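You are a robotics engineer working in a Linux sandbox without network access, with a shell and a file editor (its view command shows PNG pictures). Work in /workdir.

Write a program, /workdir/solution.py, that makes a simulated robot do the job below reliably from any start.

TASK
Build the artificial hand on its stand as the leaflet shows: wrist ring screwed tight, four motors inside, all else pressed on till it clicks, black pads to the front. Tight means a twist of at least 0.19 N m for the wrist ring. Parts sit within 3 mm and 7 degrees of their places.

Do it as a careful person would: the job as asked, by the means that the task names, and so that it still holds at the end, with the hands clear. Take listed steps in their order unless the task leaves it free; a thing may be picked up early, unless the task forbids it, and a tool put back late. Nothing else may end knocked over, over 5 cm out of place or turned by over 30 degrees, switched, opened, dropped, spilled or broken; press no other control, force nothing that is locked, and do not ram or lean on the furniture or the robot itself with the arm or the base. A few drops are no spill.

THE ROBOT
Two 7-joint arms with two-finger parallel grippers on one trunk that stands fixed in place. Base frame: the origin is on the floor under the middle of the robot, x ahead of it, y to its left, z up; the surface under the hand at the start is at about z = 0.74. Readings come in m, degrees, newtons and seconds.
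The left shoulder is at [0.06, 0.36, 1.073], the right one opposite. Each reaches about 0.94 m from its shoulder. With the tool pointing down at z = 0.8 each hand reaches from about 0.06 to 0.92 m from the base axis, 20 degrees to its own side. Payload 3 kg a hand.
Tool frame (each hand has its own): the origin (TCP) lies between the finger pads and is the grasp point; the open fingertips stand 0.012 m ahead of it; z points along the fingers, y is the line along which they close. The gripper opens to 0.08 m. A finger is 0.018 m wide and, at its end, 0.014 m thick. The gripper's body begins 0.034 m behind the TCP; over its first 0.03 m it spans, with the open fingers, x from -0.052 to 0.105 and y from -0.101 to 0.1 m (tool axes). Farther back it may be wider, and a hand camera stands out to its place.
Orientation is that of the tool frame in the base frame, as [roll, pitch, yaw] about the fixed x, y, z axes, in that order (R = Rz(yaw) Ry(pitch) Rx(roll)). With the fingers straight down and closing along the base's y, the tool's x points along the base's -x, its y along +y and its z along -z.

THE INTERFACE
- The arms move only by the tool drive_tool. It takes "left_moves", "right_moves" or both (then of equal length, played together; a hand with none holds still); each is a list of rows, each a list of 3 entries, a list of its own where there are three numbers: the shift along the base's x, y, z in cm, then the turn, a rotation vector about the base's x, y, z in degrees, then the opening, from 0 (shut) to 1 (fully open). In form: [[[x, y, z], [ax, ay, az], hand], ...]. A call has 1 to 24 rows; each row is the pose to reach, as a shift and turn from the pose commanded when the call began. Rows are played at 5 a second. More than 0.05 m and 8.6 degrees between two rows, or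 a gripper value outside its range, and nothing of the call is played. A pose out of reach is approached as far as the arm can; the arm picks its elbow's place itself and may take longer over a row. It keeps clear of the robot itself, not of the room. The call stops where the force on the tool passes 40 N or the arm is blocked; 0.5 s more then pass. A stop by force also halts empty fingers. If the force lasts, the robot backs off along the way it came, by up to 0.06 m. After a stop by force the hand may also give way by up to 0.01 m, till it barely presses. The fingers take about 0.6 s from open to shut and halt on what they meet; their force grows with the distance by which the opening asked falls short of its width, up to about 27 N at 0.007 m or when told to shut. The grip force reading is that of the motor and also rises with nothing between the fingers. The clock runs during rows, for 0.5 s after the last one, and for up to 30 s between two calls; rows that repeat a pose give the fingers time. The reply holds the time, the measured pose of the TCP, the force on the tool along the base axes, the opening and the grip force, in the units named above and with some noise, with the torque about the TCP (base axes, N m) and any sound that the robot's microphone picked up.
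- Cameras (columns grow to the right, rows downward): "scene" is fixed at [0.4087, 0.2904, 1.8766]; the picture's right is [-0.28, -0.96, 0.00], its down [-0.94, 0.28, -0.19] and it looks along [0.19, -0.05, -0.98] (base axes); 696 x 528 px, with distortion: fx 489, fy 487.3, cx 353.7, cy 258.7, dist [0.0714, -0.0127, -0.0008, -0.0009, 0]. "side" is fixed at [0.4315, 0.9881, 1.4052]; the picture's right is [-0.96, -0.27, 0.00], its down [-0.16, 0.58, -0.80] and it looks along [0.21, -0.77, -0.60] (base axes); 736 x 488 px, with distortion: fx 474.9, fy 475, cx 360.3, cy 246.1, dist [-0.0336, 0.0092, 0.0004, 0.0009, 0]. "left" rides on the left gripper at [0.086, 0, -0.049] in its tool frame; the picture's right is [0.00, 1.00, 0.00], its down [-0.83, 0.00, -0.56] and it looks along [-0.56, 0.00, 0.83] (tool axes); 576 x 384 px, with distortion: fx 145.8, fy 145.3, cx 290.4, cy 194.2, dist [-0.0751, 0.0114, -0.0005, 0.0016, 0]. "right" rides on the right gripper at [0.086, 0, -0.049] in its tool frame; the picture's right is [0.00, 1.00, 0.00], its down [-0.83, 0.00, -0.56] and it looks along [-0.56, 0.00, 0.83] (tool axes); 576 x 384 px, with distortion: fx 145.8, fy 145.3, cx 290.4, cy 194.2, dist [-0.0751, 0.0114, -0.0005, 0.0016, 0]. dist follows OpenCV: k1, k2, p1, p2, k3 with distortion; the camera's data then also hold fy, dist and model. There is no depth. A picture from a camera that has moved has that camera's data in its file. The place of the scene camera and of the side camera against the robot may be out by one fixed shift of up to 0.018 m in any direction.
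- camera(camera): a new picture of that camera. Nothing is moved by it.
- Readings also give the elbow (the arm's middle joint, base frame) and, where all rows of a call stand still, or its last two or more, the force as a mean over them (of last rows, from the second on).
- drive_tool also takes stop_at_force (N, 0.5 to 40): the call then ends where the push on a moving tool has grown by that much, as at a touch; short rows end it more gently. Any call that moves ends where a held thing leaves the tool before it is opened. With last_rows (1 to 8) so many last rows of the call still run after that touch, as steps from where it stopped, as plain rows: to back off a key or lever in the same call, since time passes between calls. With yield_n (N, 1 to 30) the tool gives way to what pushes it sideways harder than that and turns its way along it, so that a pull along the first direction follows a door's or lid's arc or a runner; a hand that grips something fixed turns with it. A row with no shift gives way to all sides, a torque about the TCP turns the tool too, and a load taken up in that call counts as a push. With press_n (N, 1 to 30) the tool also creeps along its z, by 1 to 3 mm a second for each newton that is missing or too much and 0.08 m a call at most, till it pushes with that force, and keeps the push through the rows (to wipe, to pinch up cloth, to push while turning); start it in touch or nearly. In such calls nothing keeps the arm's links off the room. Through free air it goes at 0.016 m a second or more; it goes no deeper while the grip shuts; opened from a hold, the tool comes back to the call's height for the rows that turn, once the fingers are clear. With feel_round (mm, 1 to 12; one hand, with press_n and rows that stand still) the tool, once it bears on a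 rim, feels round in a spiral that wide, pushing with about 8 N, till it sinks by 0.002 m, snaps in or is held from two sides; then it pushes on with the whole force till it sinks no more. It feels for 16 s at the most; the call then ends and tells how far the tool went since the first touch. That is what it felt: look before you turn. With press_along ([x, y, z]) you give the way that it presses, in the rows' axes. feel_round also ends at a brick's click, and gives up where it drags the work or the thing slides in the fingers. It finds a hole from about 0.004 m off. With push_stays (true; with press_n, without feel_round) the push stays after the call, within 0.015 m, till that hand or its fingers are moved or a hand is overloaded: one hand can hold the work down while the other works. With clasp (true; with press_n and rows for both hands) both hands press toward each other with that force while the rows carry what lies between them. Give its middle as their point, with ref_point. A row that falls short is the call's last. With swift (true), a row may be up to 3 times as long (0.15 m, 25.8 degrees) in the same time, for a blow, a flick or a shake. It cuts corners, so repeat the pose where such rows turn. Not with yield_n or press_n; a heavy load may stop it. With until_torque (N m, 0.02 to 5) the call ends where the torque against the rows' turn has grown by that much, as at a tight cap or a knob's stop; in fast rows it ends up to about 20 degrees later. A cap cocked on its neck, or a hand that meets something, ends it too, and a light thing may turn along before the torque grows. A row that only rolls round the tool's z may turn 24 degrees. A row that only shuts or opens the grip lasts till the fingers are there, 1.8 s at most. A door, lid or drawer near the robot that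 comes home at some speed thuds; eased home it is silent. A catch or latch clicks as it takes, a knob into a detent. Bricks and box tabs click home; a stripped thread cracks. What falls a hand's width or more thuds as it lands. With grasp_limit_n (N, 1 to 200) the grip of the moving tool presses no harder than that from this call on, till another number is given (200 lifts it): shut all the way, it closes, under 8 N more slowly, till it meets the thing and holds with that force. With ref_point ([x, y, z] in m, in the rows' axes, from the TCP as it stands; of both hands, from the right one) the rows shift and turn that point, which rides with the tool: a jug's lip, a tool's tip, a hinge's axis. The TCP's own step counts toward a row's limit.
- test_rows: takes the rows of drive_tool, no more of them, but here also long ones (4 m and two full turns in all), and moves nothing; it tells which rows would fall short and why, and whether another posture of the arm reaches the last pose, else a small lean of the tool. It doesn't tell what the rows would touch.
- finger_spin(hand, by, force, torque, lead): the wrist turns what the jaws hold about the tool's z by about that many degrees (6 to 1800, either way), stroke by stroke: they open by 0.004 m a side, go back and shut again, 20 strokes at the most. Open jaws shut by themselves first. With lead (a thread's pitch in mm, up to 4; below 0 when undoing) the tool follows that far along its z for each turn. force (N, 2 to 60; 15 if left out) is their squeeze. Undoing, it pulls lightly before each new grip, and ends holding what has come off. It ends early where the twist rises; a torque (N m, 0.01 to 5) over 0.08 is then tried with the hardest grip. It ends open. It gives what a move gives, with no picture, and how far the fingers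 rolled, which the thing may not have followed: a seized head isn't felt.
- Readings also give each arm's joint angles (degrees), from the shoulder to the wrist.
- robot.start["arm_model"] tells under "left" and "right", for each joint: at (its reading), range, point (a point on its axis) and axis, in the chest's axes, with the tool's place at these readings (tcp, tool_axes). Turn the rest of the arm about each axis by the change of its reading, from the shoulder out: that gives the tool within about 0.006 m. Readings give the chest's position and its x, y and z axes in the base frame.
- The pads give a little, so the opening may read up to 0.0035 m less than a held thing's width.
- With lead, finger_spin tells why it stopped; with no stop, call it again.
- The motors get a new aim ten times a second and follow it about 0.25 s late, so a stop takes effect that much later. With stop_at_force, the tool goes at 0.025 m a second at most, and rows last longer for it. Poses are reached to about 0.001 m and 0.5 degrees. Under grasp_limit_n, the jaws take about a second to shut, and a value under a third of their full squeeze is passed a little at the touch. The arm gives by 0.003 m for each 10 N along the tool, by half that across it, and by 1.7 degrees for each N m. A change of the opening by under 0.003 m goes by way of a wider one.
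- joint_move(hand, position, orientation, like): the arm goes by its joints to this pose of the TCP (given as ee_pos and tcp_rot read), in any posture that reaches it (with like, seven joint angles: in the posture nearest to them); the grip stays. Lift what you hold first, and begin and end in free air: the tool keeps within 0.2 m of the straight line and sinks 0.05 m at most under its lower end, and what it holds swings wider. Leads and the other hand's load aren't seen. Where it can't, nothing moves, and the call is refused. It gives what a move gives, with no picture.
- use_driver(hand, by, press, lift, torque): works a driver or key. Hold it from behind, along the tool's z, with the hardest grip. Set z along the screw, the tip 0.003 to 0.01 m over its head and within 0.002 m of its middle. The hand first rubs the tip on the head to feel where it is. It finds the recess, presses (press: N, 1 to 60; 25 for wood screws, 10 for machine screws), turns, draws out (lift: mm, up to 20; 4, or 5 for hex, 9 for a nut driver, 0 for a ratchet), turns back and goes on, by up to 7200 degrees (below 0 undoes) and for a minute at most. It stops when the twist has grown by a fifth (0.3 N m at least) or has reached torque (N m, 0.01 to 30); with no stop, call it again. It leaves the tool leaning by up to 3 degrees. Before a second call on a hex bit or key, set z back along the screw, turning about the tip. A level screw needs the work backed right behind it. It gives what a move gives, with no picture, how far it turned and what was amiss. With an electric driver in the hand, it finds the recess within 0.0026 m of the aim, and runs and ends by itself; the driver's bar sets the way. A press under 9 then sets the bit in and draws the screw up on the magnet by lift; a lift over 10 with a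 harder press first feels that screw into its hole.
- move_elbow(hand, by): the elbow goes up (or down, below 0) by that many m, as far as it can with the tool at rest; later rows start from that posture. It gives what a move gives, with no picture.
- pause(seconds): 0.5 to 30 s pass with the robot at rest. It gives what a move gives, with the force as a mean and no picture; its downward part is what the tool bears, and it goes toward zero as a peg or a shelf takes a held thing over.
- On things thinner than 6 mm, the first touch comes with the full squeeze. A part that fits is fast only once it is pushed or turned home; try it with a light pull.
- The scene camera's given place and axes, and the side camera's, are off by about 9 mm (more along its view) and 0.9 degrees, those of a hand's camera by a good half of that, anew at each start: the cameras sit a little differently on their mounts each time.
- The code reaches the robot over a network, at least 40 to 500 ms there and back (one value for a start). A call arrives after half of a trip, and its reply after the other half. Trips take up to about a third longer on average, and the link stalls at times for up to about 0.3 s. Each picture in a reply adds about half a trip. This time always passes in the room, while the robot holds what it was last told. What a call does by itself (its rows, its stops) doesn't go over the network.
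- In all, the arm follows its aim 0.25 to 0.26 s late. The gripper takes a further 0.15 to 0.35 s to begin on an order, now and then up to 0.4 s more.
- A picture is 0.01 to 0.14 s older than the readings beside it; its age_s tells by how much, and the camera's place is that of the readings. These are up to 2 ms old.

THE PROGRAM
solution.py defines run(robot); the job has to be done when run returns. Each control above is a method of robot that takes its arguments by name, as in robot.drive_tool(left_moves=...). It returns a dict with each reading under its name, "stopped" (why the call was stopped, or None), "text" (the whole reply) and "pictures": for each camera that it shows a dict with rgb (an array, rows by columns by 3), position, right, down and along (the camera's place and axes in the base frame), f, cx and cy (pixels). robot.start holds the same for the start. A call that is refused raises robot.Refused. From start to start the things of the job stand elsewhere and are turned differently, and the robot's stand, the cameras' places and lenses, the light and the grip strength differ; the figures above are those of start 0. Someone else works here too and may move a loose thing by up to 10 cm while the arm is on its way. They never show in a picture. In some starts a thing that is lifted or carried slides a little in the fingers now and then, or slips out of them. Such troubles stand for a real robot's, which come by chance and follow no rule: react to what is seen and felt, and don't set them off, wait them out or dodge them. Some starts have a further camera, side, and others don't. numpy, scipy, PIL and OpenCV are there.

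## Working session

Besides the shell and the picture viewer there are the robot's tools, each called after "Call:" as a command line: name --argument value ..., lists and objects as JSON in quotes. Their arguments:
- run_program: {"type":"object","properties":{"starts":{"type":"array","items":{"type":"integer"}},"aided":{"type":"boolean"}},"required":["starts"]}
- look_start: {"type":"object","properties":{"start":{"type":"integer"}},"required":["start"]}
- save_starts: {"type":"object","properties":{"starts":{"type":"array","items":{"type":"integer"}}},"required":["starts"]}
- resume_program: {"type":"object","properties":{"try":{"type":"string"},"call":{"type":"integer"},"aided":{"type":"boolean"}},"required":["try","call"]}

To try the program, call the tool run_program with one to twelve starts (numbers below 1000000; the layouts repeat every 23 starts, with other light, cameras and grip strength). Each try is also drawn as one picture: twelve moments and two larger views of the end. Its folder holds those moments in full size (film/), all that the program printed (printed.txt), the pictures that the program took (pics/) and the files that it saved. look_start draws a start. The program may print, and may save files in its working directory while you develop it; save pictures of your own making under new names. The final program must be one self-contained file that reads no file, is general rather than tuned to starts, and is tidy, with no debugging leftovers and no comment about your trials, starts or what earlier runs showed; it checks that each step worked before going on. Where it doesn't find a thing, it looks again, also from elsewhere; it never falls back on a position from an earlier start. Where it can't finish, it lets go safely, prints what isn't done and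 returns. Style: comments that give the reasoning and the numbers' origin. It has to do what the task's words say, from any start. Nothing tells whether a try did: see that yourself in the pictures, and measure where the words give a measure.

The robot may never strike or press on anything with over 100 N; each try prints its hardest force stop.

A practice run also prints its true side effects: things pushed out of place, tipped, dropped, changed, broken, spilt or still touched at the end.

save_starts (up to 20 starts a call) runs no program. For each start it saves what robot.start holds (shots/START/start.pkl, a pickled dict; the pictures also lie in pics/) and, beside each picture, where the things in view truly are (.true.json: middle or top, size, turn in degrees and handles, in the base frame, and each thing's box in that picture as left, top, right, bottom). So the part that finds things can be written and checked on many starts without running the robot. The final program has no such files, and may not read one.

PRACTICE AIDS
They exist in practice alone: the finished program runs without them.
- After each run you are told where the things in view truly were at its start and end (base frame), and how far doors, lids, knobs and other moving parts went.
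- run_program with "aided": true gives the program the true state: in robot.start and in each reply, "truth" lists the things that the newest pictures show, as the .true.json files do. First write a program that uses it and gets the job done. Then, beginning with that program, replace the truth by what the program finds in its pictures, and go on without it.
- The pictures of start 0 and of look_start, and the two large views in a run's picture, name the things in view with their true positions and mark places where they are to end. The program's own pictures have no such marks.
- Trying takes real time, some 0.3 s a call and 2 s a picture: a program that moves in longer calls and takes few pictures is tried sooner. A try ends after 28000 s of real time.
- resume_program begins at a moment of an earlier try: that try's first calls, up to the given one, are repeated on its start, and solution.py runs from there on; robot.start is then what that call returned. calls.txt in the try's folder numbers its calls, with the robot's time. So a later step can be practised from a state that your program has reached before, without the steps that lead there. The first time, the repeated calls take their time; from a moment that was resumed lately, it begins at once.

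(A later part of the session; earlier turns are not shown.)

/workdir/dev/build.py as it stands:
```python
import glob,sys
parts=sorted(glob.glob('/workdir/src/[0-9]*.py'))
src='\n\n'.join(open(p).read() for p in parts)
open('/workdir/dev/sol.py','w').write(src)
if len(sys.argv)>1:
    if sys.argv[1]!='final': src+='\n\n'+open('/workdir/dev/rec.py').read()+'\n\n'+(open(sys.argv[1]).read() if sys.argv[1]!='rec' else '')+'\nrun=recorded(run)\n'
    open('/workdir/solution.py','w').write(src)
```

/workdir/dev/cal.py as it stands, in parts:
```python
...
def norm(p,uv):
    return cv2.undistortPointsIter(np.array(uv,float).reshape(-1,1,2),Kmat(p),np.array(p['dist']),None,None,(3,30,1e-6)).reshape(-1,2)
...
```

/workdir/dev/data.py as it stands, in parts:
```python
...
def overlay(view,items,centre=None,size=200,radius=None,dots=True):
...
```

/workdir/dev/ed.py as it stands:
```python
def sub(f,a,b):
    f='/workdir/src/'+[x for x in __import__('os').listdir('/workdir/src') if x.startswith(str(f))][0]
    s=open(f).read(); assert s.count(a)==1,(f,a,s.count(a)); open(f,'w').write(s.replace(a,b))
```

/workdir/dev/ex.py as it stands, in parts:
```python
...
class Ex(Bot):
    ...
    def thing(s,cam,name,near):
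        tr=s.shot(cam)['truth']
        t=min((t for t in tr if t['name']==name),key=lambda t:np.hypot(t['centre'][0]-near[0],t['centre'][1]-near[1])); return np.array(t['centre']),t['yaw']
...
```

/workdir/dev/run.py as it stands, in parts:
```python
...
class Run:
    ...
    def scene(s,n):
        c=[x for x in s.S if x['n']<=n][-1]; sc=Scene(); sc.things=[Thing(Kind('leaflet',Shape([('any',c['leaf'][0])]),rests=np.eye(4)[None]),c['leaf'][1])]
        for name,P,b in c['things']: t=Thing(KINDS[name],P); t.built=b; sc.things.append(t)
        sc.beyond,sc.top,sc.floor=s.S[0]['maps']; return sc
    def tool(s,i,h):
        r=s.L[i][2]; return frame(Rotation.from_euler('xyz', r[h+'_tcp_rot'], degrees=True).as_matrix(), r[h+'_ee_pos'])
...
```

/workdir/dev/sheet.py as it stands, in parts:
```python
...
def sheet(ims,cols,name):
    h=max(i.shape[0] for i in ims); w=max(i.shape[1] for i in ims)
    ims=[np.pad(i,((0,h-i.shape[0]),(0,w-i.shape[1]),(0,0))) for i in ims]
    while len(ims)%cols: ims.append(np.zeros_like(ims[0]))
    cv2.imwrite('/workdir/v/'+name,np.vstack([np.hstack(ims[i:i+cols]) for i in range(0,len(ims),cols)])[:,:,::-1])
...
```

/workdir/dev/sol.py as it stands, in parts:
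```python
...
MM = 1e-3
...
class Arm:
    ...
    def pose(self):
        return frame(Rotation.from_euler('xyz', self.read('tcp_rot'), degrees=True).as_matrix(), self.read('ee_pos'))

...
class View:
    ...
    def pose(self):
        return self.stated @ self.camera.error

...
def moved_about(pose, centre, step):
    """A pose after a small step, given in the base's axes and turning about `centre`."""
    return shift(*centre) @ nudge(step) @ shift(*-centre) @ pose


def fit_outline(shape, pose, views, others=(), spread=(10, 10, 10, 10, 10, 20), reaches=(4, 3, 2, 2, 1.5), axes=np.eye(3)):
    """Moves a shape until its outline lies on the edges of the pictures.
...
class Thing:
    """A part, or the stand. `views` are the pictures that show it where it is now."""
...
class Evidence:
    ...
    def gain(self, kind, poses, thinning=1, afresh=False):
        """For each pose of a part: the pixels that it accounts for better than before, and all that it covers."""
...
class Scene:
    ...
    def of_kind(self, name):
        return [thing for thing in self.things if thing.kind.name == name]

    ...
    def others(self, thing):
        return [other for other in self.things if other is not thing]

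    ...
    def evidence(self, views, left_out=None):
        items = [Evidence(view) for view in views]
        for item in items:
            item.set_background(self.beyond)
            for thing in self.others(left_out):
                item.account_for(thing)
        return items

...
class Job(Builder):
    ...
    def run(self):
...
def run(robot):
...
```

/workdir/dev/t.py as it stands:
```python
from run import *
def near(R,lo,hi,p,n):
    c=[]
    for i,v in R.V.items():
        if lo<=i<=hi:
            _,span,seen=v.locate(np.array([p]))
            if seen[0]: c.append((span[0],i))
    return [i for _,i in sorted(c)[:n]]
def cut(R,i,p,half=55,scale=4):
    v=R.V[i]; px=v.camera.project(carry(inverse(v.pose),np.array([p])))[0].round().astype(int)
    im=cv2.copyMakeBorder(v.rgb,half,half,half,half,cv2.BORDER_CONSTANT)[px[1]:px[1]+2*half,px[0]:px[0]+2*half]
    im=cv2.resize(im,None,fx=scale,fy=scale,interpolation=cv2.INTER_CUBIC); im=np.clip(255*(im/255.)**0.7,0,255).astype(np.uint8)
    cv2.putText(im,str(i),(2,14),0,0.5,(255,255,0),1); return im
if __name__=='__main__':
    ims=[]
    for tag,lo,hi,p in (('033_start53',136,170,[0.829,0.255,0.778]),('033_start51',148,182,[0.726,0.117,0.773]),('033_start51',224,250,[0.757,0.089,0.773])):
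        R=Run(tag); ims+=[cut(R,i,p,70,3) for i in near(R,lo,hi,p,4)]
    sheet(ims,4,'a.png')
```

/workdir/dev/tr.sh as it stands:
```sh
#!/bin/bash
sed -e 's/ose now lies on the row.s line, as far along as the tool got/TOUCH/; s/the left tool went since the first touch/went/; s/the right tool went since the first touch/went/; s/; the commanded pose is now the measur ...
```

Call:
resume_program --try "033_start51" --call 147 --aided true

```text
start 51: the program ran to its end; ended at 521 s after 45 calls; force stops 0; side effects: none; picture: runs/037_start51/film.png
truly, at the start (base frame, m): finger motor middle [0.881, 0.604, 0.757], turned -156.0 degrees; finger motor middle [0.76, 0.523, 0.759], turned -90.0 degrees; finger motor middle [0.76, 0.477, 0.759], turned -90.0 degrees; finger motor middle [0.76, 0.431, 0.759], turned -90.0 degrees; wrist ring middle [0.761, 0.275, 0.75], turned -120.0 degrees; hand palm middle [0.73, 0.059, 0.777], turned -104.0 degrees; knuckle bar middle [0.841, 0.066, 0.758], turned 111.0 degrees; finger link middle [0.813, 0.479, 0.765], turned 172.0 degrees; fingertip middle [0.586, 0.144, 0.762], turned -164.0 degrees; finger link middle [0.55, 0.409, 0.765], turned -94.0 degrees; fingertip middle [0.772, -0.041, 0.762], turned -54.0 degrees; finger link middle [0.707, 0.53, 0.765], turned 69.0 degrees; fingertip middle [0.546, -0.182, 0.762], turned 113.0 degrees; finger link middle [0.714, 0.361, 0.765], turned -45.0 degrees; fingertip middle [0.739, -0.238, 0.762], turned -134.0 degrees; thumb link middle [0.894, 0.527, 0.762], turned 29.0 degrees
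truly, at the end (base frame, m): finger motor middle [0.881, 0.604, 0.757], turned -156.0 degrees; finger motor middle [0.76, 0.523, 0.759], turned -90.0 degrees; finger motor middle [0.76, 0.477, 0.759], turned -90.0 degrees; finger motor middle [0.76, 0.431, 0.759], turned -90.0 degrees; wrist ring middle [0.76, 0.16, 0.786], turned 116.0 degrees; hand palm middle [0.768, 0.148, 0.834], turned -89.0 degrees; knuckle bar middle [0.65, 0.249, 0.758], turned 30.0 degrees; finger link middle [0.813, 0.479, 0.765], turned 172.0 degrees; fingertip middle [0.586, 0.144, 0.762], turned -164.0 degrees; finger link middle [0.55, 0.409, 0.765], turned -94.0 degrees; fingertip middle [0.772, -0.041, 0.762], turned -54.0 degrees; finger link middle [0.707, 0.53, 0.765], turned 69.0 degrees; fingertip middle [0.546, -0.182, 0.762], turned 113.0 degrees; finger link middle [0.714, 0.361, 0.765], turned -45.0 degrees; fingertip middle [0.739, -0.238, 0.762], turned -134.0 degrees; thumb link middle [0.894, 0.527, 0.762], turned 29.0 degrees
palm: the fingers did not close on the palm as meant
Not done: motor, motor, motor, motor, knuckle bar, battery, thumb link, thumb tip, finger link, finger link, finger link, finger link, fingertip, fingertip, fingertip, fingertip
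real s 73 cpu 19 robot s 520.9 calls 45 MB 376
```

```bash
cd /workdir/dev; for t in 036 037; do ./tr.sh $t | grep -v "{'sf'\|picked w\|parked\|joint" | cut -c1-170 | head -40; done
```

```text
 12 493.7 search found [('palm', [0.83, 0.256, 0.777], '')] missing
 12 493.7 MOVE l palm [0.83 0.256 0.777] z29 pick -45/9 o12 put -90/20 o12 tcp[-4. 9. 56.] w54 c3.1 -> [0.76 0.16 0.796]
 16 520.3 confirm moved [ 0.2 -0.2 0.1 0.2 -0. -0.3] E [ 0.6 0.3 -1.1] yaw -0.1 tilt 29.5/29
 21 529.5 held moved [-0.3 0.3 0.3 -0. -0. -0.1] E [ 0.5 -0.6 -0.6] yaw -0.3 tilt 29.8/29 | plan E [ 0.4 -0.8 -0.9] yaw -0.1 tilt 29.8/29
 23 533.8 held moved [ 0.2 0.1 0.1 0. -0.1 0. ] E [ 0.6 -0.8 0.2] yaw -0.7 tilt 0.1/0 | plan E [ 0.5 -0.7 0.1] yaw -0.7 tilt 0.1/0
 25 537.6 touch - home [ 0.3 0.1 17. ] home [768.1 163.5 852.9]
 26 541.5 {'press_n': 5, 'feel_round': 4} pos [768.4 162.6 853.4] F [0.9, -0.9, -0.2] [-0.02, -0.41, 0.6] w 53.3 d from two sides snap [('went', [-0.0004, -0.0008, -0.016
 28 544.8 let go E [ 0.5 -0.5 -0.6] yaw -0.9 tilt 0.0/0
 9 430.7 search found [('palm', [0.727, 0.118, 0.773], '')] missing
 9 430.7 MOVE l palm [0.727 0.118 0.773] z42 pick -50/42 o40 put -90/5 o12 tcp[-32. -1. 67.] w34 c12.7 -> [0.76 0.16 0.796]
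 12 447.8 confirm moved [ 1.2 -0.4 -0.4 0. -0.1 0.1] E [ 1.6 -0.6 -0.5] yaw -0.2 tilt 41.5/41
 16 452.4 !! pick the fingers did not close on the palm as meant
 28 477.6 search found [('palm', [0.728, 0.118, 0.773], '')] missing
 28 477.6 MOVE l palm [0.728 0.118 0.773] z40 pick -40/49 o41 put -90/30 o13 tcp[-37. -1. 62.] w34 c16.6 -> [0.76 0.16 0.796]
 31 491.3 confirm moved [-0.5 -0.5 -0.4 0. -0.2 0.2] E [0.8 0.9 0.2] yaw 0.4 tilt 39.9/41
 37 500.0 held moved [-0.2 -0.4 -0.1 -0.1 0. 0.1] E [4.7 0.5 5.9] yaw 4.3 tilt 39.5/42 | plan E [5.1 0.5 5.8] yaw 4.3 tilt 39.5/42
 39 504.2 held moved [ 0.1 -0. -3. -0.1 -0. 0. ] E [ 0.1 -1.7 4.1] yaw -0.9 tilt 0.3/8 | plan E [ 0.1 -1.6 7.1] yaw -0.9 tilt 0.2/8
 41 507.0 touch - home [ 0.2 0.1 20.7] home [758.8 196.5 860. ]
 42 514.5 {'press_n': 5, 'feel_round': 4} pos [758. 197.8 856.8] F [-0.7, 1.4, 0.5] [-0.48, 0.93, 1.93] w 34.3 d from two sides snap [('went', [-0.0014, 0.0007, -0.0233])
 44 517.0 let go E [ 0.6 -0.9 -0.6] yaw -0.9 tilt 0.0/0
```

```bash
cd /workdir/dev; export OMP_NUM_THREADS=1; cp det2.log det2_old.log; nohup python det2.py 031_start62 031_start65 031_start66 031_start67 031_start68 031_start72 032_start25 032_start42 032_start43 032_start44 032_start45 032_start47 030_start52 030_start54 030_start57 030_start58 030_start60 030_start61 > det2.log 2>&1 &
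sleep 1; cut -c1-200 det2_old.log | head -20
```

```text
030_start57 76 s doubt [] moved [] []
030_start58 168 s doubt [] moved [] []
030_start60 232 s doubt [] moved [] []
030_start61 93 s doubt [] moved [] []
028_start26 84 s doubt ['thumb tip'] moved [] []
028_start31 87 s doubt [] moved [] []
028_start34 83 s doubt [] moved [] []
028_start35 79 s doubt [] moved [] []
028_start37 73 s doubt [] moved [] []
028_start39 80 s doubt [] moved [] []
027_start24 81 s doubt ['thumb tip', 'finger link'] moved [] []
027_start30 75 s doubt ['finger link'] moved [] []
027_start38 74 s doubt [] moved [] []
027_start40 71 s doubt ['finger link', 'finger link'] moved [] []
027_start46 54 s doubt [] moved [] []
026_start29 58 s doubt [] moved [] []
026_start32 59 s doubt [] moved [] []
026_start36 59 s doubt [] moved [] []
026_start41 61 s doubt ['thumb tip'] moved [] []
023_start27 59 s doubt ['finger link', 'finger link'] moved [] []
```

Call:
resume_program --try "033_start49" --call 385 --aided true

```text
start 49: the program ran to its end; ended at 1214 s after 126 calls; force stops 0; side effects: none; picture: runs/038_start49/film.png
truly, at the start (base frame, m): finger motor middle [0.766, 0.574, 0.759], turned -90.0 degrees; finger motor middle [0.766, 0.528, 0.759], turned -90.0 degrees; finger motor middle [0.765, 0.482, 0.759], turned -90.0 degrees; finger motor middle [0.714, 0.386, 0.757], turned 126.0 degrees; wrist ring middle [0.706, 0.317, 0.75], turned 99.0 degrees; hand palm middle [0.816, 0.223, 0.777], turned 152.0 degrees; knuckle bar middle [0.643, 0.134, 0.758], turned 51.0 degrees; finger link middle [0.631, 0.318, 0.765], turned -101.0 degrees; fingertip middle [0.703, -0.299, 0.762], turned -142.0 degrees; finger link middle [0.927, 0.318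, 0.765], turned -105.0 degrees; fingertip middle [0.846, -0.113, 0.762], turned -39.0 degrees; finger link middle [0.77, 0.646, 0.75], turned -1.0 degrees; fingertip middle [0.634, 0.025, 0.762], turned -132.0 degrees; finger link middle [0.703, 0.528, 0.765], turned -122.0 degrees; fingertip middle [0.757, -0.184, 0.762], turned -67.0 degrees; thumb link middle [0.698, 0.653, 0.762], turned -124.0 degrees
truly, at the end (base frame, m): finger motor middle [0.76, 0.15, 0.866], turned -102.0 degrees; finger motor middle [0.76, 0.129, 0.866], turned -174.0 degrees; finger motor middle [0.671, 0.246, 0.746], turned -149.0 degrees; finger motor middle [0.76, 0.171, 0.866], turned 164.0 degrees; wrist ring middle [0.76, 0.16, 0.786], turned 66.0 degrees; hand palm middle [0.768, 0.147, 0.834], turned -90.0 degrees; knuckle bar middle [0.644, 0.133, 0.758], turned 49.0 degrees; finger link middle [0.631, 0.318, 0.765], turned -101.0 degrees; fingertip middle [0.703, -0.299, 0.762], turned -142.0 degrees; finger link middle [0.927, 0.318, 0.765], turned -105.0 degrees; fingertip middle [0.846, -0.113, 0.762], turned -39.0 degrees; finger link middle [0.77, 0.646, 0.75], turned -1.0 degrees; fingertip middle [0.634, 0.025, 0.762], turned -132.0 degrees; finger link middle [0.703, 0.528, 0.765], turned -122.0 degrees; fingertip middle [0.757, -0.184, 0.762], turned -67.0 degrees; thumb link middle [0.698, 0.653, 0.762], turned -124.0 degrees
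motor: the motor is not where it was
motor: the motor is not where it was
Not done: motor, knuckle bar, battery, thumb link, thumb tip, finger link, finger link, finger link, finger link, fingertip, fingertip, fingertip, fingertip
real s 165 cpu 36 robot s 1214.0 calls 126 MB 478
```

```bash
cd /workdir/dev; for t in 038; do ./tr.sh $t | grep -v "{'sf'\|picked w\|parked\|joint" | cut -c1-170 | head -50; done; cut -c1-200 det2.log
```

```text
 9 955.6 search found missing ['motor']
 18 978.1 search found [('motor', [0.758, 0.142, 0.882], '')] missing
 18 978.1 MOVE l motor [0.758 0.142 0.882] z43 pick -107/14 o15 put -75/30 o12 tcp[ 0. 6. 40.] w12 c5.0 -> [0.76 0.15 0.849]
 20 990.2 confirm moved [ 0.2 -0.2 -0.1 -0.6 -1.3 1.5] E [ 0.4 -0.4 -0.4] yaw -26.2 tilt 43.2/43
 25 995.8 held moved [ 0.2 0.1 0.4 0. -0. 0. ] E [ 0.7 -0.1 -0.4] yaw 125.7 tilt 43.3/43 | plan E [ 0.6 0.1 -0.7] yaw 125.7 tilt 43.3/43
 27 999.7 held moved [-0. 0. 0.1 -0. -0. 0. ] E [ 0.4 -0.7 -0.2] yaw 115.7 tilt 0.2/1 | plan E [ 0.4 -0.8 -0.2] yaw 115.7 tilt 0.2/1
 29 1003.7 touch - home [-0.7 -0.4 0.1] home [758.5 156.1 888.8]
 30 1005.1 {'press_n': 4} pos [758.1 155.4 888.6] F [-0.4, 0.2, 4.9] [-0.48, -0.16, 3.84] w 10.4 
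 32 1008.3 let go E [ 0.3 -0.1 0. ] yaw 117.0 tilt 0.0/0
 32 1008.3 STAGE l motor [0.671 0.246 0.746] z90 pick -59/20 o12 put 90/58 o12 tcp[ 0. 11. 34.] w12 c12.0 -> [0.73 0.31 0.741]
 34 1012.8 !! confirm the motor is not where it was
 34 1012.8 !! pick the motor is not where it was
 46 1039.4 search found [('motor', [0.672, 0.246, 0.746], '')] missing
 46 1039.4 STAGE l motor [0.672 0.246 0.746] z90 pick -59/20 o12 put 90/58 o12 tcp[ 0. 11. 34.] w12 c16.5 -> [0.73 0.31 0.741]
 50 1055.6 !! confirm the motor is not where it was
 50 1055.6 !! pick the motor is not where it was
 62 1083.8 search found [('motor', [0.672, 0.246, 0.746], '')] missing
 62 1083.8 STAGE r motor [0.647 0.189 0.746] z90 pick -8/10 o6 put 105/10 o12 tcp[ 0. 12. 8.] w12 c23.6 -> [0.614 0.194 0.746]
 64 1093.9 confirm moved [ 0. 0. -1.3 -0. -0.2 -0. ] E [-1.1 1.1 0.1] yaw -1.0 tilt 90.0/90
 69 1099.1 held moved [ 0. 0.5 -0. -0. 0. -0. ] E [-2.2 0. -0.9] yaw 0.0 tilt 90.3/90 | plan E [-2.2 -0. -1.4] yaw 0.0 tilt 90.3/90
 71 1104.4 held moved [ 0. 0.1 -0. -0. 0. 0. ] E [ 0.4 -1.8 0.6] yaw -1.0 tilt 89.6/90 | plan E [ 0.4 -1.7 0.4] yaw -1.0 tilt 89.6/90
 76 1110.8 let go E [ 2. -2. 0.1] yaw -0.0 tilt 90.0/90
 76 1110.8 STAGE l motor [0.61 0.21 0.746] z90 pick -75/20 o12 put -150/58 o12 tcp[ 0. 11. 34.] w12 c12.4 -> [0.61 0.21 0.741]
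 80 1123.7 confirm moved [0.6 0. 4. 0. 0.3 0. ] E [0.3 1.7 0.1] yaw 0.3 tilt 90.0/90
 80 1123.7 STAGE l motor [0.608 0.214 0.746] z90 pick -75/20 o12 put -150/58 o12 tcp[ 0. 11. 34.] w12 c11.9 -> [0.61 0.21 0.741]
 82 1127.6 confirm moved [ 0. 0. -0.7 0. -0.1 -0. ] E [0.5 1.1 0.1] yaw 0.1 tilt 90.0/90
 87 1133.0 held moved [-0. 0.2 0. -0. -0. 0. ] E [-0.2 1.8 0.4] yaw -1.1 tilt 90.1/89 | plan E [-0.3 1.7 0.2] yaw -1.1 tilt 90.1/89
 89 1137.3 held moved [ 0. 0.1 0. -0. 0. -0. ] E [-0.2 -0.1 1.1] yaw -53.9 tilt 12.1/11 | plan E [-0.1 -0.1 1.1] yaw -53.9 tilt 12.1/11
 94 1143.8 let go E [2.1 1.8 0.9] yaw -55.0 tilt 12.0/0
 109 1180.1 search found [('motor', [0.611, 0.211, 0.757], '')] missing
 109 1180.1 MOVE l motor [0.611 0.211 0.757] z0 pick -65/0 o12 put -75/0 o12 tcp[-0. -0. 36.] w12 c3.1 -> [0.76 0.171 0.849]
 113 1193.8 confirm moved [ 0.2 -0.3 -0. 0. 0. -0.9] E [0.2 0.6 0. ] yaw -120.9 tilt 0.0/0
 118 1199.2 held moved [-0.1 0. 0.1 -0. 0. -0. ] E [-0.1 0.2 0.1] yaw 30.2 tilt 0.1/1 | plan E [-0.1 0.2 0. ] yaw 30.2 tilt 0.1/1
 120 1202.6 held moved [-0. -0. -0.2 0. -0. 0. ] E [-0. -0.6 -0.1] yaw 29.7 tilt 0.2/1 | plan E [-0.1 -0.6 0.1] yaw 29.7 tilt 0.2/1
 122 1206.6 touch - home [-0.2 -0.1 -0.2] home [759.9 171.8 885.8]
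 123 1208.0 {'press_n': 4} pos [759.9 171.6 885.6] F [-0.8, -0.4, 2.5] [-1.07, 0.3, 3.51] w 11.2 
 125 1210.5 let go E [ 0.3 -0.1 0. ] yaw 31.0 tilt 0.0/0
031_start62 60 s doubt [] moved [] []
031_start65 63 s doubt ['thumb tip', 'finger link'] moved [] []
031_start66 69 s doubt ['fingertip'] moved [] []
031_start67 51 s doubt [] moved [] []
031_start68 49 s doubt ['finger link'] moved [] []
031_start72 62 s doubt ['thumb tip'] moved [] []
032_start25 60 s doubt [] moved [] []
```

```bash
cd /workdir/dev; export OMP_NUM_THREADS=1; cat > t4.py <<'E'
from t import *
import data
def fixstart(tag,orig):
    path=sorted(glob.glob(f'/workdir/runs/{tag}*'))[0]; return path
import run
_log=run.log
def log2(path):
    L=_log(path)
    if 'arm_model' not in L[0][2] or 'pictures' not in L[0][2] or not L[0][2]['pictures']:
        O=_log(sorted(glob.glob('/workdir/runs/*_'+path.split('_')[-1]))[0] if 0 else [p for p in sorted(glob.glob('/workdir/runs/033_'+path.split('_')[-1]))][0])[0][2]
        L[0]=('start',{},{**L[0][2],**{k:O[k] for k in('arm_model','pictures','chest axes','chest position')}})
    return L
run.log=log2
if __name__=='__main__':
  R=Run('038'); ims=[]
  for n in (34,50,64,80,82):
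    sc=R.scene(n-1); v=R.V[n]; t=min([t for t in sc.of_kind('motor') if t.loose],key=lambda t:np.linalg.norm(t.middle-v.tool[:3,3])); item,=sc.evidence([v],t)
    steps = itertools.product(*[np.arange(-12, 13, 3) * MM] * 2, [0], [0], [0], np.radians([-15, 0, 15]))
    poses = np.array([moved_about(t.pose, t.middle, np.array(step)) for step in steps])
    poses = [t.pose, *poses[np.argsort(-item.gain(t.kind, poses, 2)[0])[:5]]]
    F=[fit_outline(t.shape,P,[v],sc.others(t),reaches=(4,3,2,2),spread=(3,3,0,0,0,6)) for P in poses]
    print(n,[(round(s,2),(Thing(t.kind,P).middle-t.middle).round(4).tolist()[:2],item.gain(t.kind,P[None])[:,0].round().tolist()) for P,s in F], item.gain(t.kind,t.pose[None],afresh=True)[:,0])
    ims+=[overlay(v,[(t.shape,t.pose)],size=300,radius=0.035,dots=False),overlay(v,[(t.shape,t.pose)],size=300,radius=0.035),overlay(v,[(t.shape,F[0][0])],centre=t.middle,size=300,radius=0.035)]
  sheet(ims,6,'a.png')
E
python t4.py
```

```text
34 [(np.float64(0.0), [0.0, 0.0], [0.0, 0.0]), (np.float64(0.0), [0.012, -0.012], [2.0, 1.0]), (np.float64(0.0), [0.006, -0.009], [1.0, 1.0]), (np.float64(0.0), [0.012, -0.012], [1.0, 0.0]), (np.float64(0.01), [0.0092, -0.0118], [0.0, 0.0]), (np.float64(0.0), [0.009, -0.012], [1.0, 1.0])] [0. 0.]
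50 [(np.float64(0.0), [0.0, 0.0], [0.0, 0.0]), (np.float64(0.0), [0.012, -0.012], [2.0, 0.0]), (np.float64(0.0), [0.009, -0.012], [1.0, 0.0]), (np.float64(0.0), [0.012, -0.009], [1.0, 1.0]), (np.float64(0.02), [-0.0085, 0.0092], [0.0, 5.0]), (np.float64(0.0), [0.006, -0.012], [0.0, 2.0])] [0. 0.]
64 [(np.float64(0.62), [-0.0013, 0.0001], [120.0, 93.0]), (np.float64(0.65), [-0.0017, 0.0002], [119.0, 93.0]), (np.float64(0.24), [-0.0019, 0.0016], [118.0, 101.0]), (np.float64(0.14), [0.0027, 0.0015], [118.0, 90.0]), (np.float64(0.36), [-0.0001, 0.0047], [109.0, 101.0]), (np.float64(0.35), [-0.0011, 0.0004], [117.0, 93.0])] [119.3189  91.2246]
80 [(np.float64(0.52), [-0.0011, 0.0022], [18.0, 145.0]), (np.float64(0.52), [-0.0011, 0.0022], [18.0, 145.0]), (np.float64(0.58), [-0.0017, 0.0037], [31.0, 147.0]), (np.float64(0.47), [-0.0025, 0.0067], [35.0, 152.0]), (np.float64(0.52), [-0.0009, 0.0015], [19.0, 144.0]), (np.float64(0.53), [-0.002, 0.0046], [26.0, 149.0])] [ 30.5454 141.5889]
82 [(np.float64(0.62), [0.0002, -0.0006], [14.0, 141.0]), (np.float64(0.49), [0.0002, -0.0011], [17.0, 140.0]), (np.float64(0.44), [0.0009, -0.0012], [22.0, 140.0]), (np.float64(0.51), [-0.0, 0.0013], [27.0, 144.0]), (np.float64(0.62), [0.0002, -0.0006], [14.0, 141.0]), (np.float64(0.5), [0.0003, -0.0016], [19.0, 140.0])] [ 18.724  142.0272]
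```

View /workdir/v/a.png

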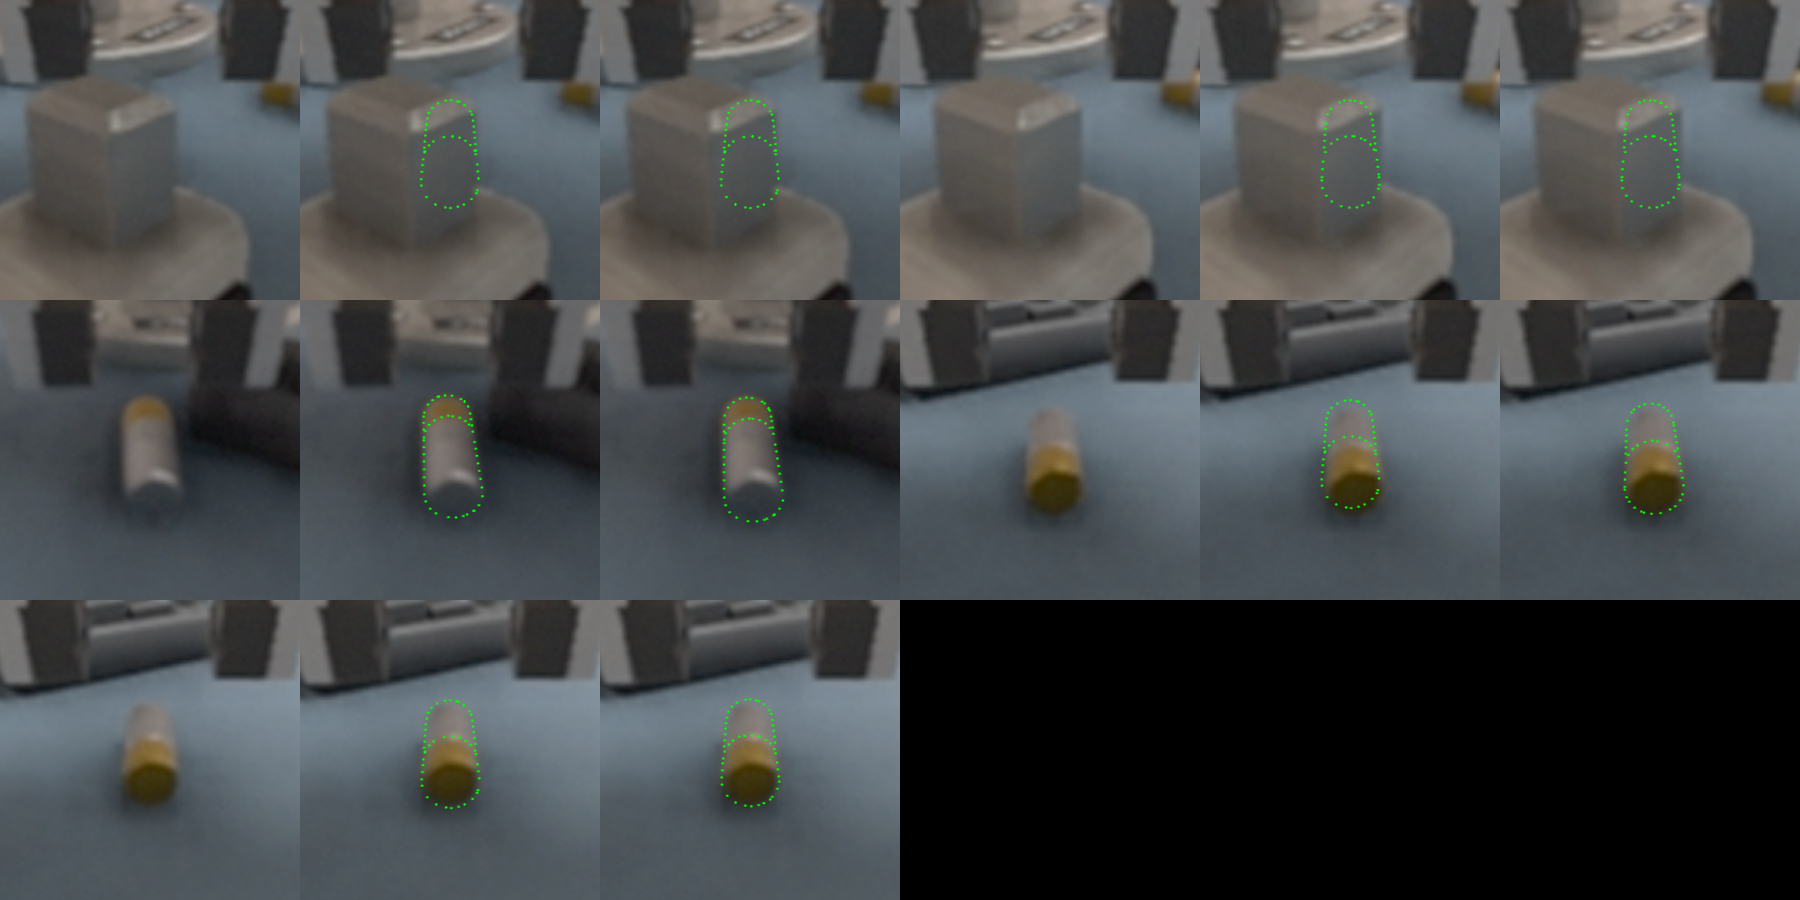

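```bash
cd /workdir/dev; export OMP_NUM_THREADS=1; cat > e1.py <<'E'
from ed import sub
sub(70,'''        item, = self.scene.evidence([view], thing)
''','''        item, = self.scene.evidence([view], thing)
        if item.gain(thing.kind, thing.pose[None])[1, 0] < 20:  # pixels; a neighbour hides it, so the fingers must tell
            return
''')
E
python e1.py; sleep 420; cut -c1-200 det2.log; python build.py dropper.py
```

```text
031_start62 60 s doubt [] moved [] []
031_start65 63 s doubt ['thumb tip', 'finger link'] moved [] []
031_start66 69 s doubt ['fingertip'] moved [] []
031_start67 51 s doubt [] moved [] []
031_start68 49 s doubt ['finger link'] moved [] []
031_start72 62 s doubt ['thumb tip'] moved [] []
032_start25 60 s doubt [] moved [] []
032_start42 59 s doubt ['thumb tip', 'finger link'] moved [] []
032_start43 75 s doubt ['motor', 'motor', 'finger link', 'fingertip'] moved [] []
032_start44 66 s doubt [] moved [] []
032_start45 62 s doubt ['finger link'] moved [] []
032_start47 69 s doubt ['thumb tip', 'finger link'] moved [] []
030_start52 65 s doubt ['finger link'] moved [] ['motor [0.809, 0.42, 0.759] d[-0.6 -0.3 -2. ] yaw0 tilt0/0']
030_start54 64 s doubt [] moved [] []
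030_start57 62 s doubt [] moved [] []
030_start58 56 s doubt [] moved [] []
```

Call:
run_program --starts '[55,56,59,63,64]' --aided true

```text
start 55: the program ran to its end; ended at 1368 s after 663 calls; force stops 0; side effects: none; picture: runs/039_start55/film.png
truly, at the start (base frame, m): finger motor middle [0.744, 0.588, 0.759], turned -88.0 degrees; finger motor middle [0.746, 0.542, 0.759], turned -88.0 degrees; finger motor middle [0.747, 0.496, 0.759], turned -88.0 degrees; finger motor middle [0.66, 0.259, 0.757], turned 25.0 degrees; wrist ring middle [0.805, 0.288, 0.75], turned -11.0 degrees; hand palm middle [0.865, 0.484, 0.777], turned -48.0 degrees; knuckle bar middle [0.668, 0.039, 0.758], turned -151.0 degrees; finger link middle [0.685, 0.527, 0.749], turned 143.0 degrees; fingertip middle [0.654, 0.208, 0.762], turned 114.0 degrees; finger link middle [0.553, 0.465, 0.765], turned -155.0 degrees; fingertip middle [0.586, 0.224, 0.762], turned 27.0 degrees; finger link middle [0.645, 0.697, 0.765], turned 13.0 degrees; fingertip middle [0.723, -0.113, 0.762], turned 163.0 degrees; finger link middle [0.663, 0.154, 0.765], turned -42.0 degrees; fingertip middle [0.748, 0.015, 0.762], turned 163.0 degrees; thumb link middle [0.707, 0.692, 0.762], turned 15.0 degrees
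truly, at the end (base frame, m): finger motor middle [0.76, 0.192, 0.866], turned -44.0 degrees; finger motor middle [0.76, 0.171, 0.866], turned -129.0 degrees; finger motor middle [0.76, 0.128, 0.866], turned -115.0 degrees; finger motor middle [0.76, 0.149, 0.866], turned -1.0 degrees; wrist ring middle [0.76, 0.16, 0.786], turned -19.0 degrees; hand palm middle [0.768, 0.148, 0.834], turned -90.0 degrees; knuckle bar middle [0.759, 0.16, 0.89], turned -90.0 degrees; finger link middle [0.759, 0.191, 0.916], turned -90.0 degrees; fingertip middle [0.757, 0.129, 0.958], turned -90.0 degrees; finger link middle [0.759, 0.128, 0.92], turned -90.0 degrees; fingertip middle [0.757, 0.149, 0.961], turned -89.0 degrees; finger link middle [0.759, 0.15, 0.923], turned -91.0 degrees; fingertip middle [0.757, 0.17, 0.958], turned -90.0 degrees; finger link middle [0.759, 0.17, 0.92], turned -90.0 degrees; fingertip middle [0.757, 0.191, 0.954], turned -90.0 degrees; thumb link middle [0.756, 0.096, 0.851], turned -90.0 degrees
palm: the palm slipped out
motor: the motor slipped out
knuckle bar: the knuckle bar slipped out
battery: the battery slipped out
thumb tip: the thumb tip slipped out
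finger link: the finger link slipped out
fingertip: the fingertip slipped out
Every part is fitted.
real s 1094 cpu 197 robot s 1368.2 calls 663 MB 432

start 56: the program ran to its end; ended at 1992 s after 926 calls; force stops 0; side effects: none; picture: runs/039_start56/film.png
truly, at the start (base frame, m): finger motor middle [0.811, 0.477, 0.759], turned -72.0 degrees; finger motor middle [0.826, 0.433, 0.759], turned -72.0 degrees; finger motor middle [0.84, 0.389, 0.759], turned -72.0 degrees; finger motor middle [0.695, 0.255, 0.757], turned 105.0 degrees; wrist ring middle [0.569, 0.16, 0.75], turned -88.0 degrees; hand palm middle [0.701, 0.005, 0.777], turned -28.0 degrees; knuckle bar middle [0.753, 0.219, 0.758], turned 94.0 degrees; finger link middle [0.555, 0.446, 0.765], turned 138.0 degrees; fingertip middle [0.56, 0.003, 0.762], turned 90.0 degrees; finger link middle [0.559, 0.321, 0.765], turned -148.0 degrees; fingertip middle [0.785, -0.178, 0.762], turned 60.0 degrees; finger link middle [0.725, 0.11, 0.777], turned 35.0 degrees; fingertip middle [0.636, 0.129, 0.762], turned -163.0 degrees; finger link middle [0.667, 0.186, 0.765], turned -17.0 degrees; fingertip middle [0.744, -0.076, 0.762], turned -68.0 degrees; thumb link middle [0.568, 0.511, 0.762], turned 22.0 degrees
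truly, at the end (base frame, m): finger motor middle [0.76, 0.1, 0.866], turned -107.0 degrees; finger motor middle [0.76, 0.141, 0.866], turned 89.0 degrees; finger motor middle [0.76, 0.12, 0.866], turned -105.0 degrees; finger motor middle [0.76, 0.078, 0.866], turned 97.0 degrees; wrist ring middle [0.76, 0.11, 0.786], turned -98.0 degrees; hand palm middle [0.768, 0.097, 0.834], turned -90.0 degrees; knuckle bar middle [0.759, 0.11, 0.89], turned -90.0 degrees; finger link middle [0.759, 0.12, 0.92], turned -90.0 degrees; fingertip middle [0.757, 0.142, 0.954], turned -90.0 degrees; finger link middle [0.759, 0.078, 0.92], turned -90.0 degrees; fingertip middle [0.757, 0.099, 0.961], turned -89.0 degrees; finger link middle [0.759, 0.099, 0.923], turned -89.0 degrees; fingertip middle [0.757, 0.12, 0.958], turned -90.0 degrees; finger link middle [0.759, 0.141, 0.916], turned -90.0 degrees; fingertip middle [0.757, 0.078, 0.958], turned -90.0 degrees; thumb link middle [0.756, 0.046, 0.851], turned -90.0 degrees
wrist ring: the battery slipped out
wrist ring: the wrist ring slipped out
palm: the palm slipped out
motor: the motor slipped out
knuckle bar: the knuckle bar slipped out
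knuckle bar: the knuckle bar is not where it was
battery: the fingers did not close on the battery as meant
battery: the battery slipped out
thumb link: the thumb link slipped out
thumb tip: the thumb tip slipped out
finger link: the finger link slipped out
finger link: the finger link slipped out
fingertip: the fingertip slipped out
Every part is fitted.
real s 1611 cpu 298 robot s 1992.3 calls 926 MB 680

start 59: the program ran to its end; ended at 1401 s after 621 calls; force stops 0; side effects: none; picture: runs/039_start59/film.png
truly, at the start (base frame, m): finger motor middle [0.77, 0.508, 0.757], turned 117.0 degrees; finger motor middle [0.713, 0.475, 0.759], turned -94.0 degrees; finger motor middle [0.71, 0.429, 0.759], turned -94.0 degrees; finger motor middle [0.708, 0.383, 0.759], turned -94.0 degrees; wrist ring middle [0.724, 0.274, 0.75], turned -57.0 degrees; hand palm middle [0.58, 0.217, 0.777], turned -14.0 degrees; knuckle bar middle [0.839, 0.2, 0.758], turned 85.0 degrees; finger link middle [0.833, 0.439, 0.765], turned -72.0 degrees; fingertip middle [0.689, 0.18, 0.762], turned -140.0 degrees; finger link middle [0.901, 0.59, 0.765], turned 159.0 degrees; fingertip middle [0.832, 0.039, 0.762], turned 119.0 degrees; finger link middle [0.56, 0.614, 0.765], turned 34.0 degrees; fingertip middle [0.637, 0.017, 0.762], turned -10.0 degrees; finger link middle [0.755, 0.195, 0.765], turned 87.0 degrees; fingertip middle [0.71, -0.088, 0.762], turned -176.0 degrees; thumb link middle [0.551, 0.497, 0.762], turned -44.0 degrees
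truly, at the end (base frame, m): finger motor middle [0.76, 0.078, 0.866], turned 92.0 degrees; finger motor middle [0.76, 0.141, 0.866], turned -46.0 degrees; finger motor middle [0.76, 0.1, 0.866], turned -135.0 degrees; finger motor middle [0.76, 0.121, 0.866], turned -131.0 degrees; wrist ring middle [0.76, 0.11, 0.786], turned -33.0 degrees; hand palm middle [0.768, 0.097, 0.834], turned -90.0 degrees; knuckle bar middle [0.759, 0.11, 0.89], turned -90.0 degrees; finger link middle [0.759, 0.099, 0.923], turned -89.0 degrees; fingertip middle [0.689, 0.18, 0.762], turned -140.0 degrees; finger link middle [0.759, 0.12, 0.92], turned -90.0 degrees; fingertip middle [0.809, 0.314, 0.762], turned 15.0 degrees; finger link middle [0.759, 0.078, 0.92], turned -90.0 degrees; fingertip middle [0.637, 0.017, 0.762], turned -10.0 degrees; finger link middle [0.837, 0.134, 0.75], turned 49.0 degrees; fingertip middle [0.71, -0.088, 0.762], turned -176.0 degrees; thumb link middle [0.756, 0.046, 0.851], turned -90.0 degrees
wrist ring: the wrist ring slipped out
palm: the palm slipped out
motor: the motor slipped out
knuckle bar: the knuckle bar slipped out
battery: the battery slipped out
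finger link: the finger link slipped out
finger link: the finger link slipped out
finger link: no way to grip it was found
finger link: no way to grip it was found
finger link: no way to grip it was found
finger link: no way to grip it was found
finger link: no way to grip it was found
finger link: no way to grip it was found
finger link: no way to grip it was found
finger link: no way to grip it was found
finger link: no way to grip it was found
finger link: no way to grip it was found
finger link: no way to grip it was found
Giving up: Trouble('the finger link could not be fitted')
Not done: finger link, fingertip, fingertip, fingertip, fingertip
real s 1137 cpu 272 robot s 1400.9 calls 621 MB 595

start 63: the program ran to its end; ended at 1605 s after 665 calls; force stops 0; side effects: ph knuckles on the floor; picture: runs/039_start63/film.png
truly, at the start (base frame, m): finger motor middle [0.716, 0.624, 0.757], turned 108.0 degrees; finger motor middle [0.786, 0.554, 0.759], turned -83.0 degrees; finger motor middle [0.791, 0.508, 0.759], turned -83.0 degrees; finger motor middle [0.797, 0.462, 0.759], turned -83.0 degrees; wrist ring middle [0.823, 0.305, 0.75], turned -173.0 degrees; hand palm middle [0.888, 0.186, 0.777], turned 73.0 degrees; knuckle bar middle [0.652, 0.149, 0.758], turned -169.0 degrees; finger link middle [0.723, 0.662, 0.75], turned -151.0 degrees; fingertip middle [0.719, -0.37, 0.762], turned -138.0 degrees; finger link middle [0.66, 0.628, 0.765], turned 25.0 degrees; fingertip middle [0.755, -0.307, 0.762], turned 146.0 degrees; finger link middle [0.601, 0.627, 0.765], turned 168.0 degrees; fingertip middle [0.614, -0.238, 0.762], turned 20.0 degrees; finger link middle [0.703, 0.3, 0.765], turned -66.0 degrees; fingertip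 middle [0.614, -0.194, 0.762], turned -98.0 degrees; thumb link middle [0.704, 0.082, 0.762], turned -111.0 degrees
truly, at the end (base frame, m): finger motor middle [0.81, 0.149, 0.866], turned 54.0 degrees; finger motor middle [0.81, 0.192, 0.866], turned -128.0 degrees; finger motor middle [0.81, 0.171, 0.866], turned -127.0 degrees; finger motor middle [0.81, 0.129, 0.866], turned -112.0 degrees; wrist ring middle [0.81, 0.16, 0.786], turned 178.0 degrees; hand palm middle [0.818, 0.147, 0.834], turned -90.0 degrees; knuckle bar middle [-0.164, 0.687, 0.018], turned -98.0 degrees; finger link middle [0.723, 0.662, 0.75], turned -151.0 degrees; fingertip middle [0.719, -0.37, 0.762], turned -138.0 degrees; finger link middle [0.66, 0.628, 0.765], turned 25.0 degrees; fingertip middle [0.755, -0.307, 0.762], turned 146.0 degrees; finger link middle [0.601, 0.627, 0.765], turned 168.0 degrees; fingertip middle [0.614, -0.238, 0.762], turned 20.0 degrees; finger link middle [0.703, 0.3, 0.765], turned -66.0 degrees; fingertip middle [0.614, -0.194, 0.762], turned -98.0 degrees; thumb link middle [0.704, 0.082, 0.762], turned -111.0 degrees
wrist ring: the palm slipped out
palm: the palm slipped out
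motor: the motor slipped out
knuckle bar: the knuckle bar slipped out
knuckle bar: the knuckle bar is not where it was
knuckle bar: the knuckle bar is not where it was
knuckle bar: none is to be found
knuckle bar: none is to be found
knuckle bar: none is to be found
knuckle bar: none is to be found
knuckle bar: none is to be found
knuckle bar: none is to be found
knuckle bar: none is to be found
knuckle bar: none is to be found
knuckle bar: none is to be found
Giving up: Trouble('the knuckle bar could not be fitted')
Not done: knuckle bar, battery, thumb link, thumb tip, finger link, finger link, finger link, finger link, fingertip, fingertip, fingertip, fingertip
real s 1230 cpu 277 robot s 1604.9 calls 665 MB 454

start 64: the program ran to its end; ended at 1841 s after 871 calls; force stops 0; side effects: none; picture: runs/039_start64/film.png
truly, at the start (base frame, m): finger motor middle [0.764, 0.493, 0.759], turned -95.0 degrees; finger motor middle [0.76, 0.447, 0.759], turned -95.0 degrees; finger motor middle [0.756, 0.401, 0.759], turned -95.0 degrees; finger motor middle [0.698, 0.318, 0.757], turned 173.0 degrees; wrist ring middle [0.588, 0.192, 0.75], turned 82.0 degrees; hand palm middle [0.804, 0.188, 0.777], turned 122.0 degrees; knuckle bar middle [0.685, -0.01, 0.758], turned 27.0 degrees; finger link middle [0.617, 0.58, 0.765], turned -37.0 degrees; fingertip middle [0.745, -0.173, 0.762], turned -123.0 degrees; finger link middle [0.834, 0.303, 0.765], turned -73.0 degrees; fingertip middle [0.748, -0.099, 0.762], turned -1.0 degrees; finger link middle [0.837, 0.385, 0.75], turned -111.0 degrees; fingertip middle [0.555, -0.164, 0.762], turned -167.0 degrees; finger link middle [0.657, 0.126, 0.765], turned 99.0 degrees; fingertip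 middle [0.865, -0.145, 0.762], turned 21.0 degrees; thumb link middle [0.855, 0.428, 0.762], turned -109.0 degrees
truly, at the end (base frame, m): finger motor middle [0.76, 0.079, 0.866], turned -117.0 degrees; finger motor middle [0.76, 0.141, 0.866], turned 53.0 degrees; finger motor middle [0.76, 0.1, 0.866], turned -130.0 degrees; finger motor middle [0.76, 0.12, 0.866], turned -172.0 degrees; wrist ring middle [0.76, 0.11, 0.786], turned 91.0 degrees; hand palm middle [0.768, 0.097, 0.834], turned -90.0 degrees; knuckle bar middle [0.759, 0.11, 0.89], turned -90.0 degrees; finger link middle [0.759, 0.078, 0.92], turned -90.0 degrees; fingertip middle [0.757, 0.078, 0.958], turned -90.0 degrees; finger link middle [0.759, 0.099, 0.923], turned -90.0 degrees; fingertip middle [0.757, 0.1, 0.961], turned -90.0 degrees; finger link middle [0.759, 0.141, 0.916], turned -90.0 degrees; fingertip middle [0.757, 0.121, 0.958], turned -90.0 degrees; finger link middle [0.759, 0.121, 0.92], turned -90.0 degrees; fingertip middle [0.757, 0.141, 0.954], turned -90.0 degrees; thumb link middle [0.756, 0.046, 0.851], turned -90.0 degrees
wrist ring: the palm slipped out
wrist ring: the palm slipped out
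wrist ring: the motor slipped out
motor: the motor slipped out
motor: the motor slipped out
knuckle bar: the knuckle bar slipped out
knuckle bar: the fingers did not close on the knuckle bar as meant
thumb link: the thumb link slipped out
finger link: the finger link slipped out
fingertip: the fingertip slipped out
fingertip: the fingertip slipped out
fingertip: the fingertip did not go home
fingertip: the fingertip has come loose again
Every part is fitted.
A part was heard to come loose after it had clicked in.
real s 1514 cpu 258 robot s 1841.0 calls 871 MB 768
```

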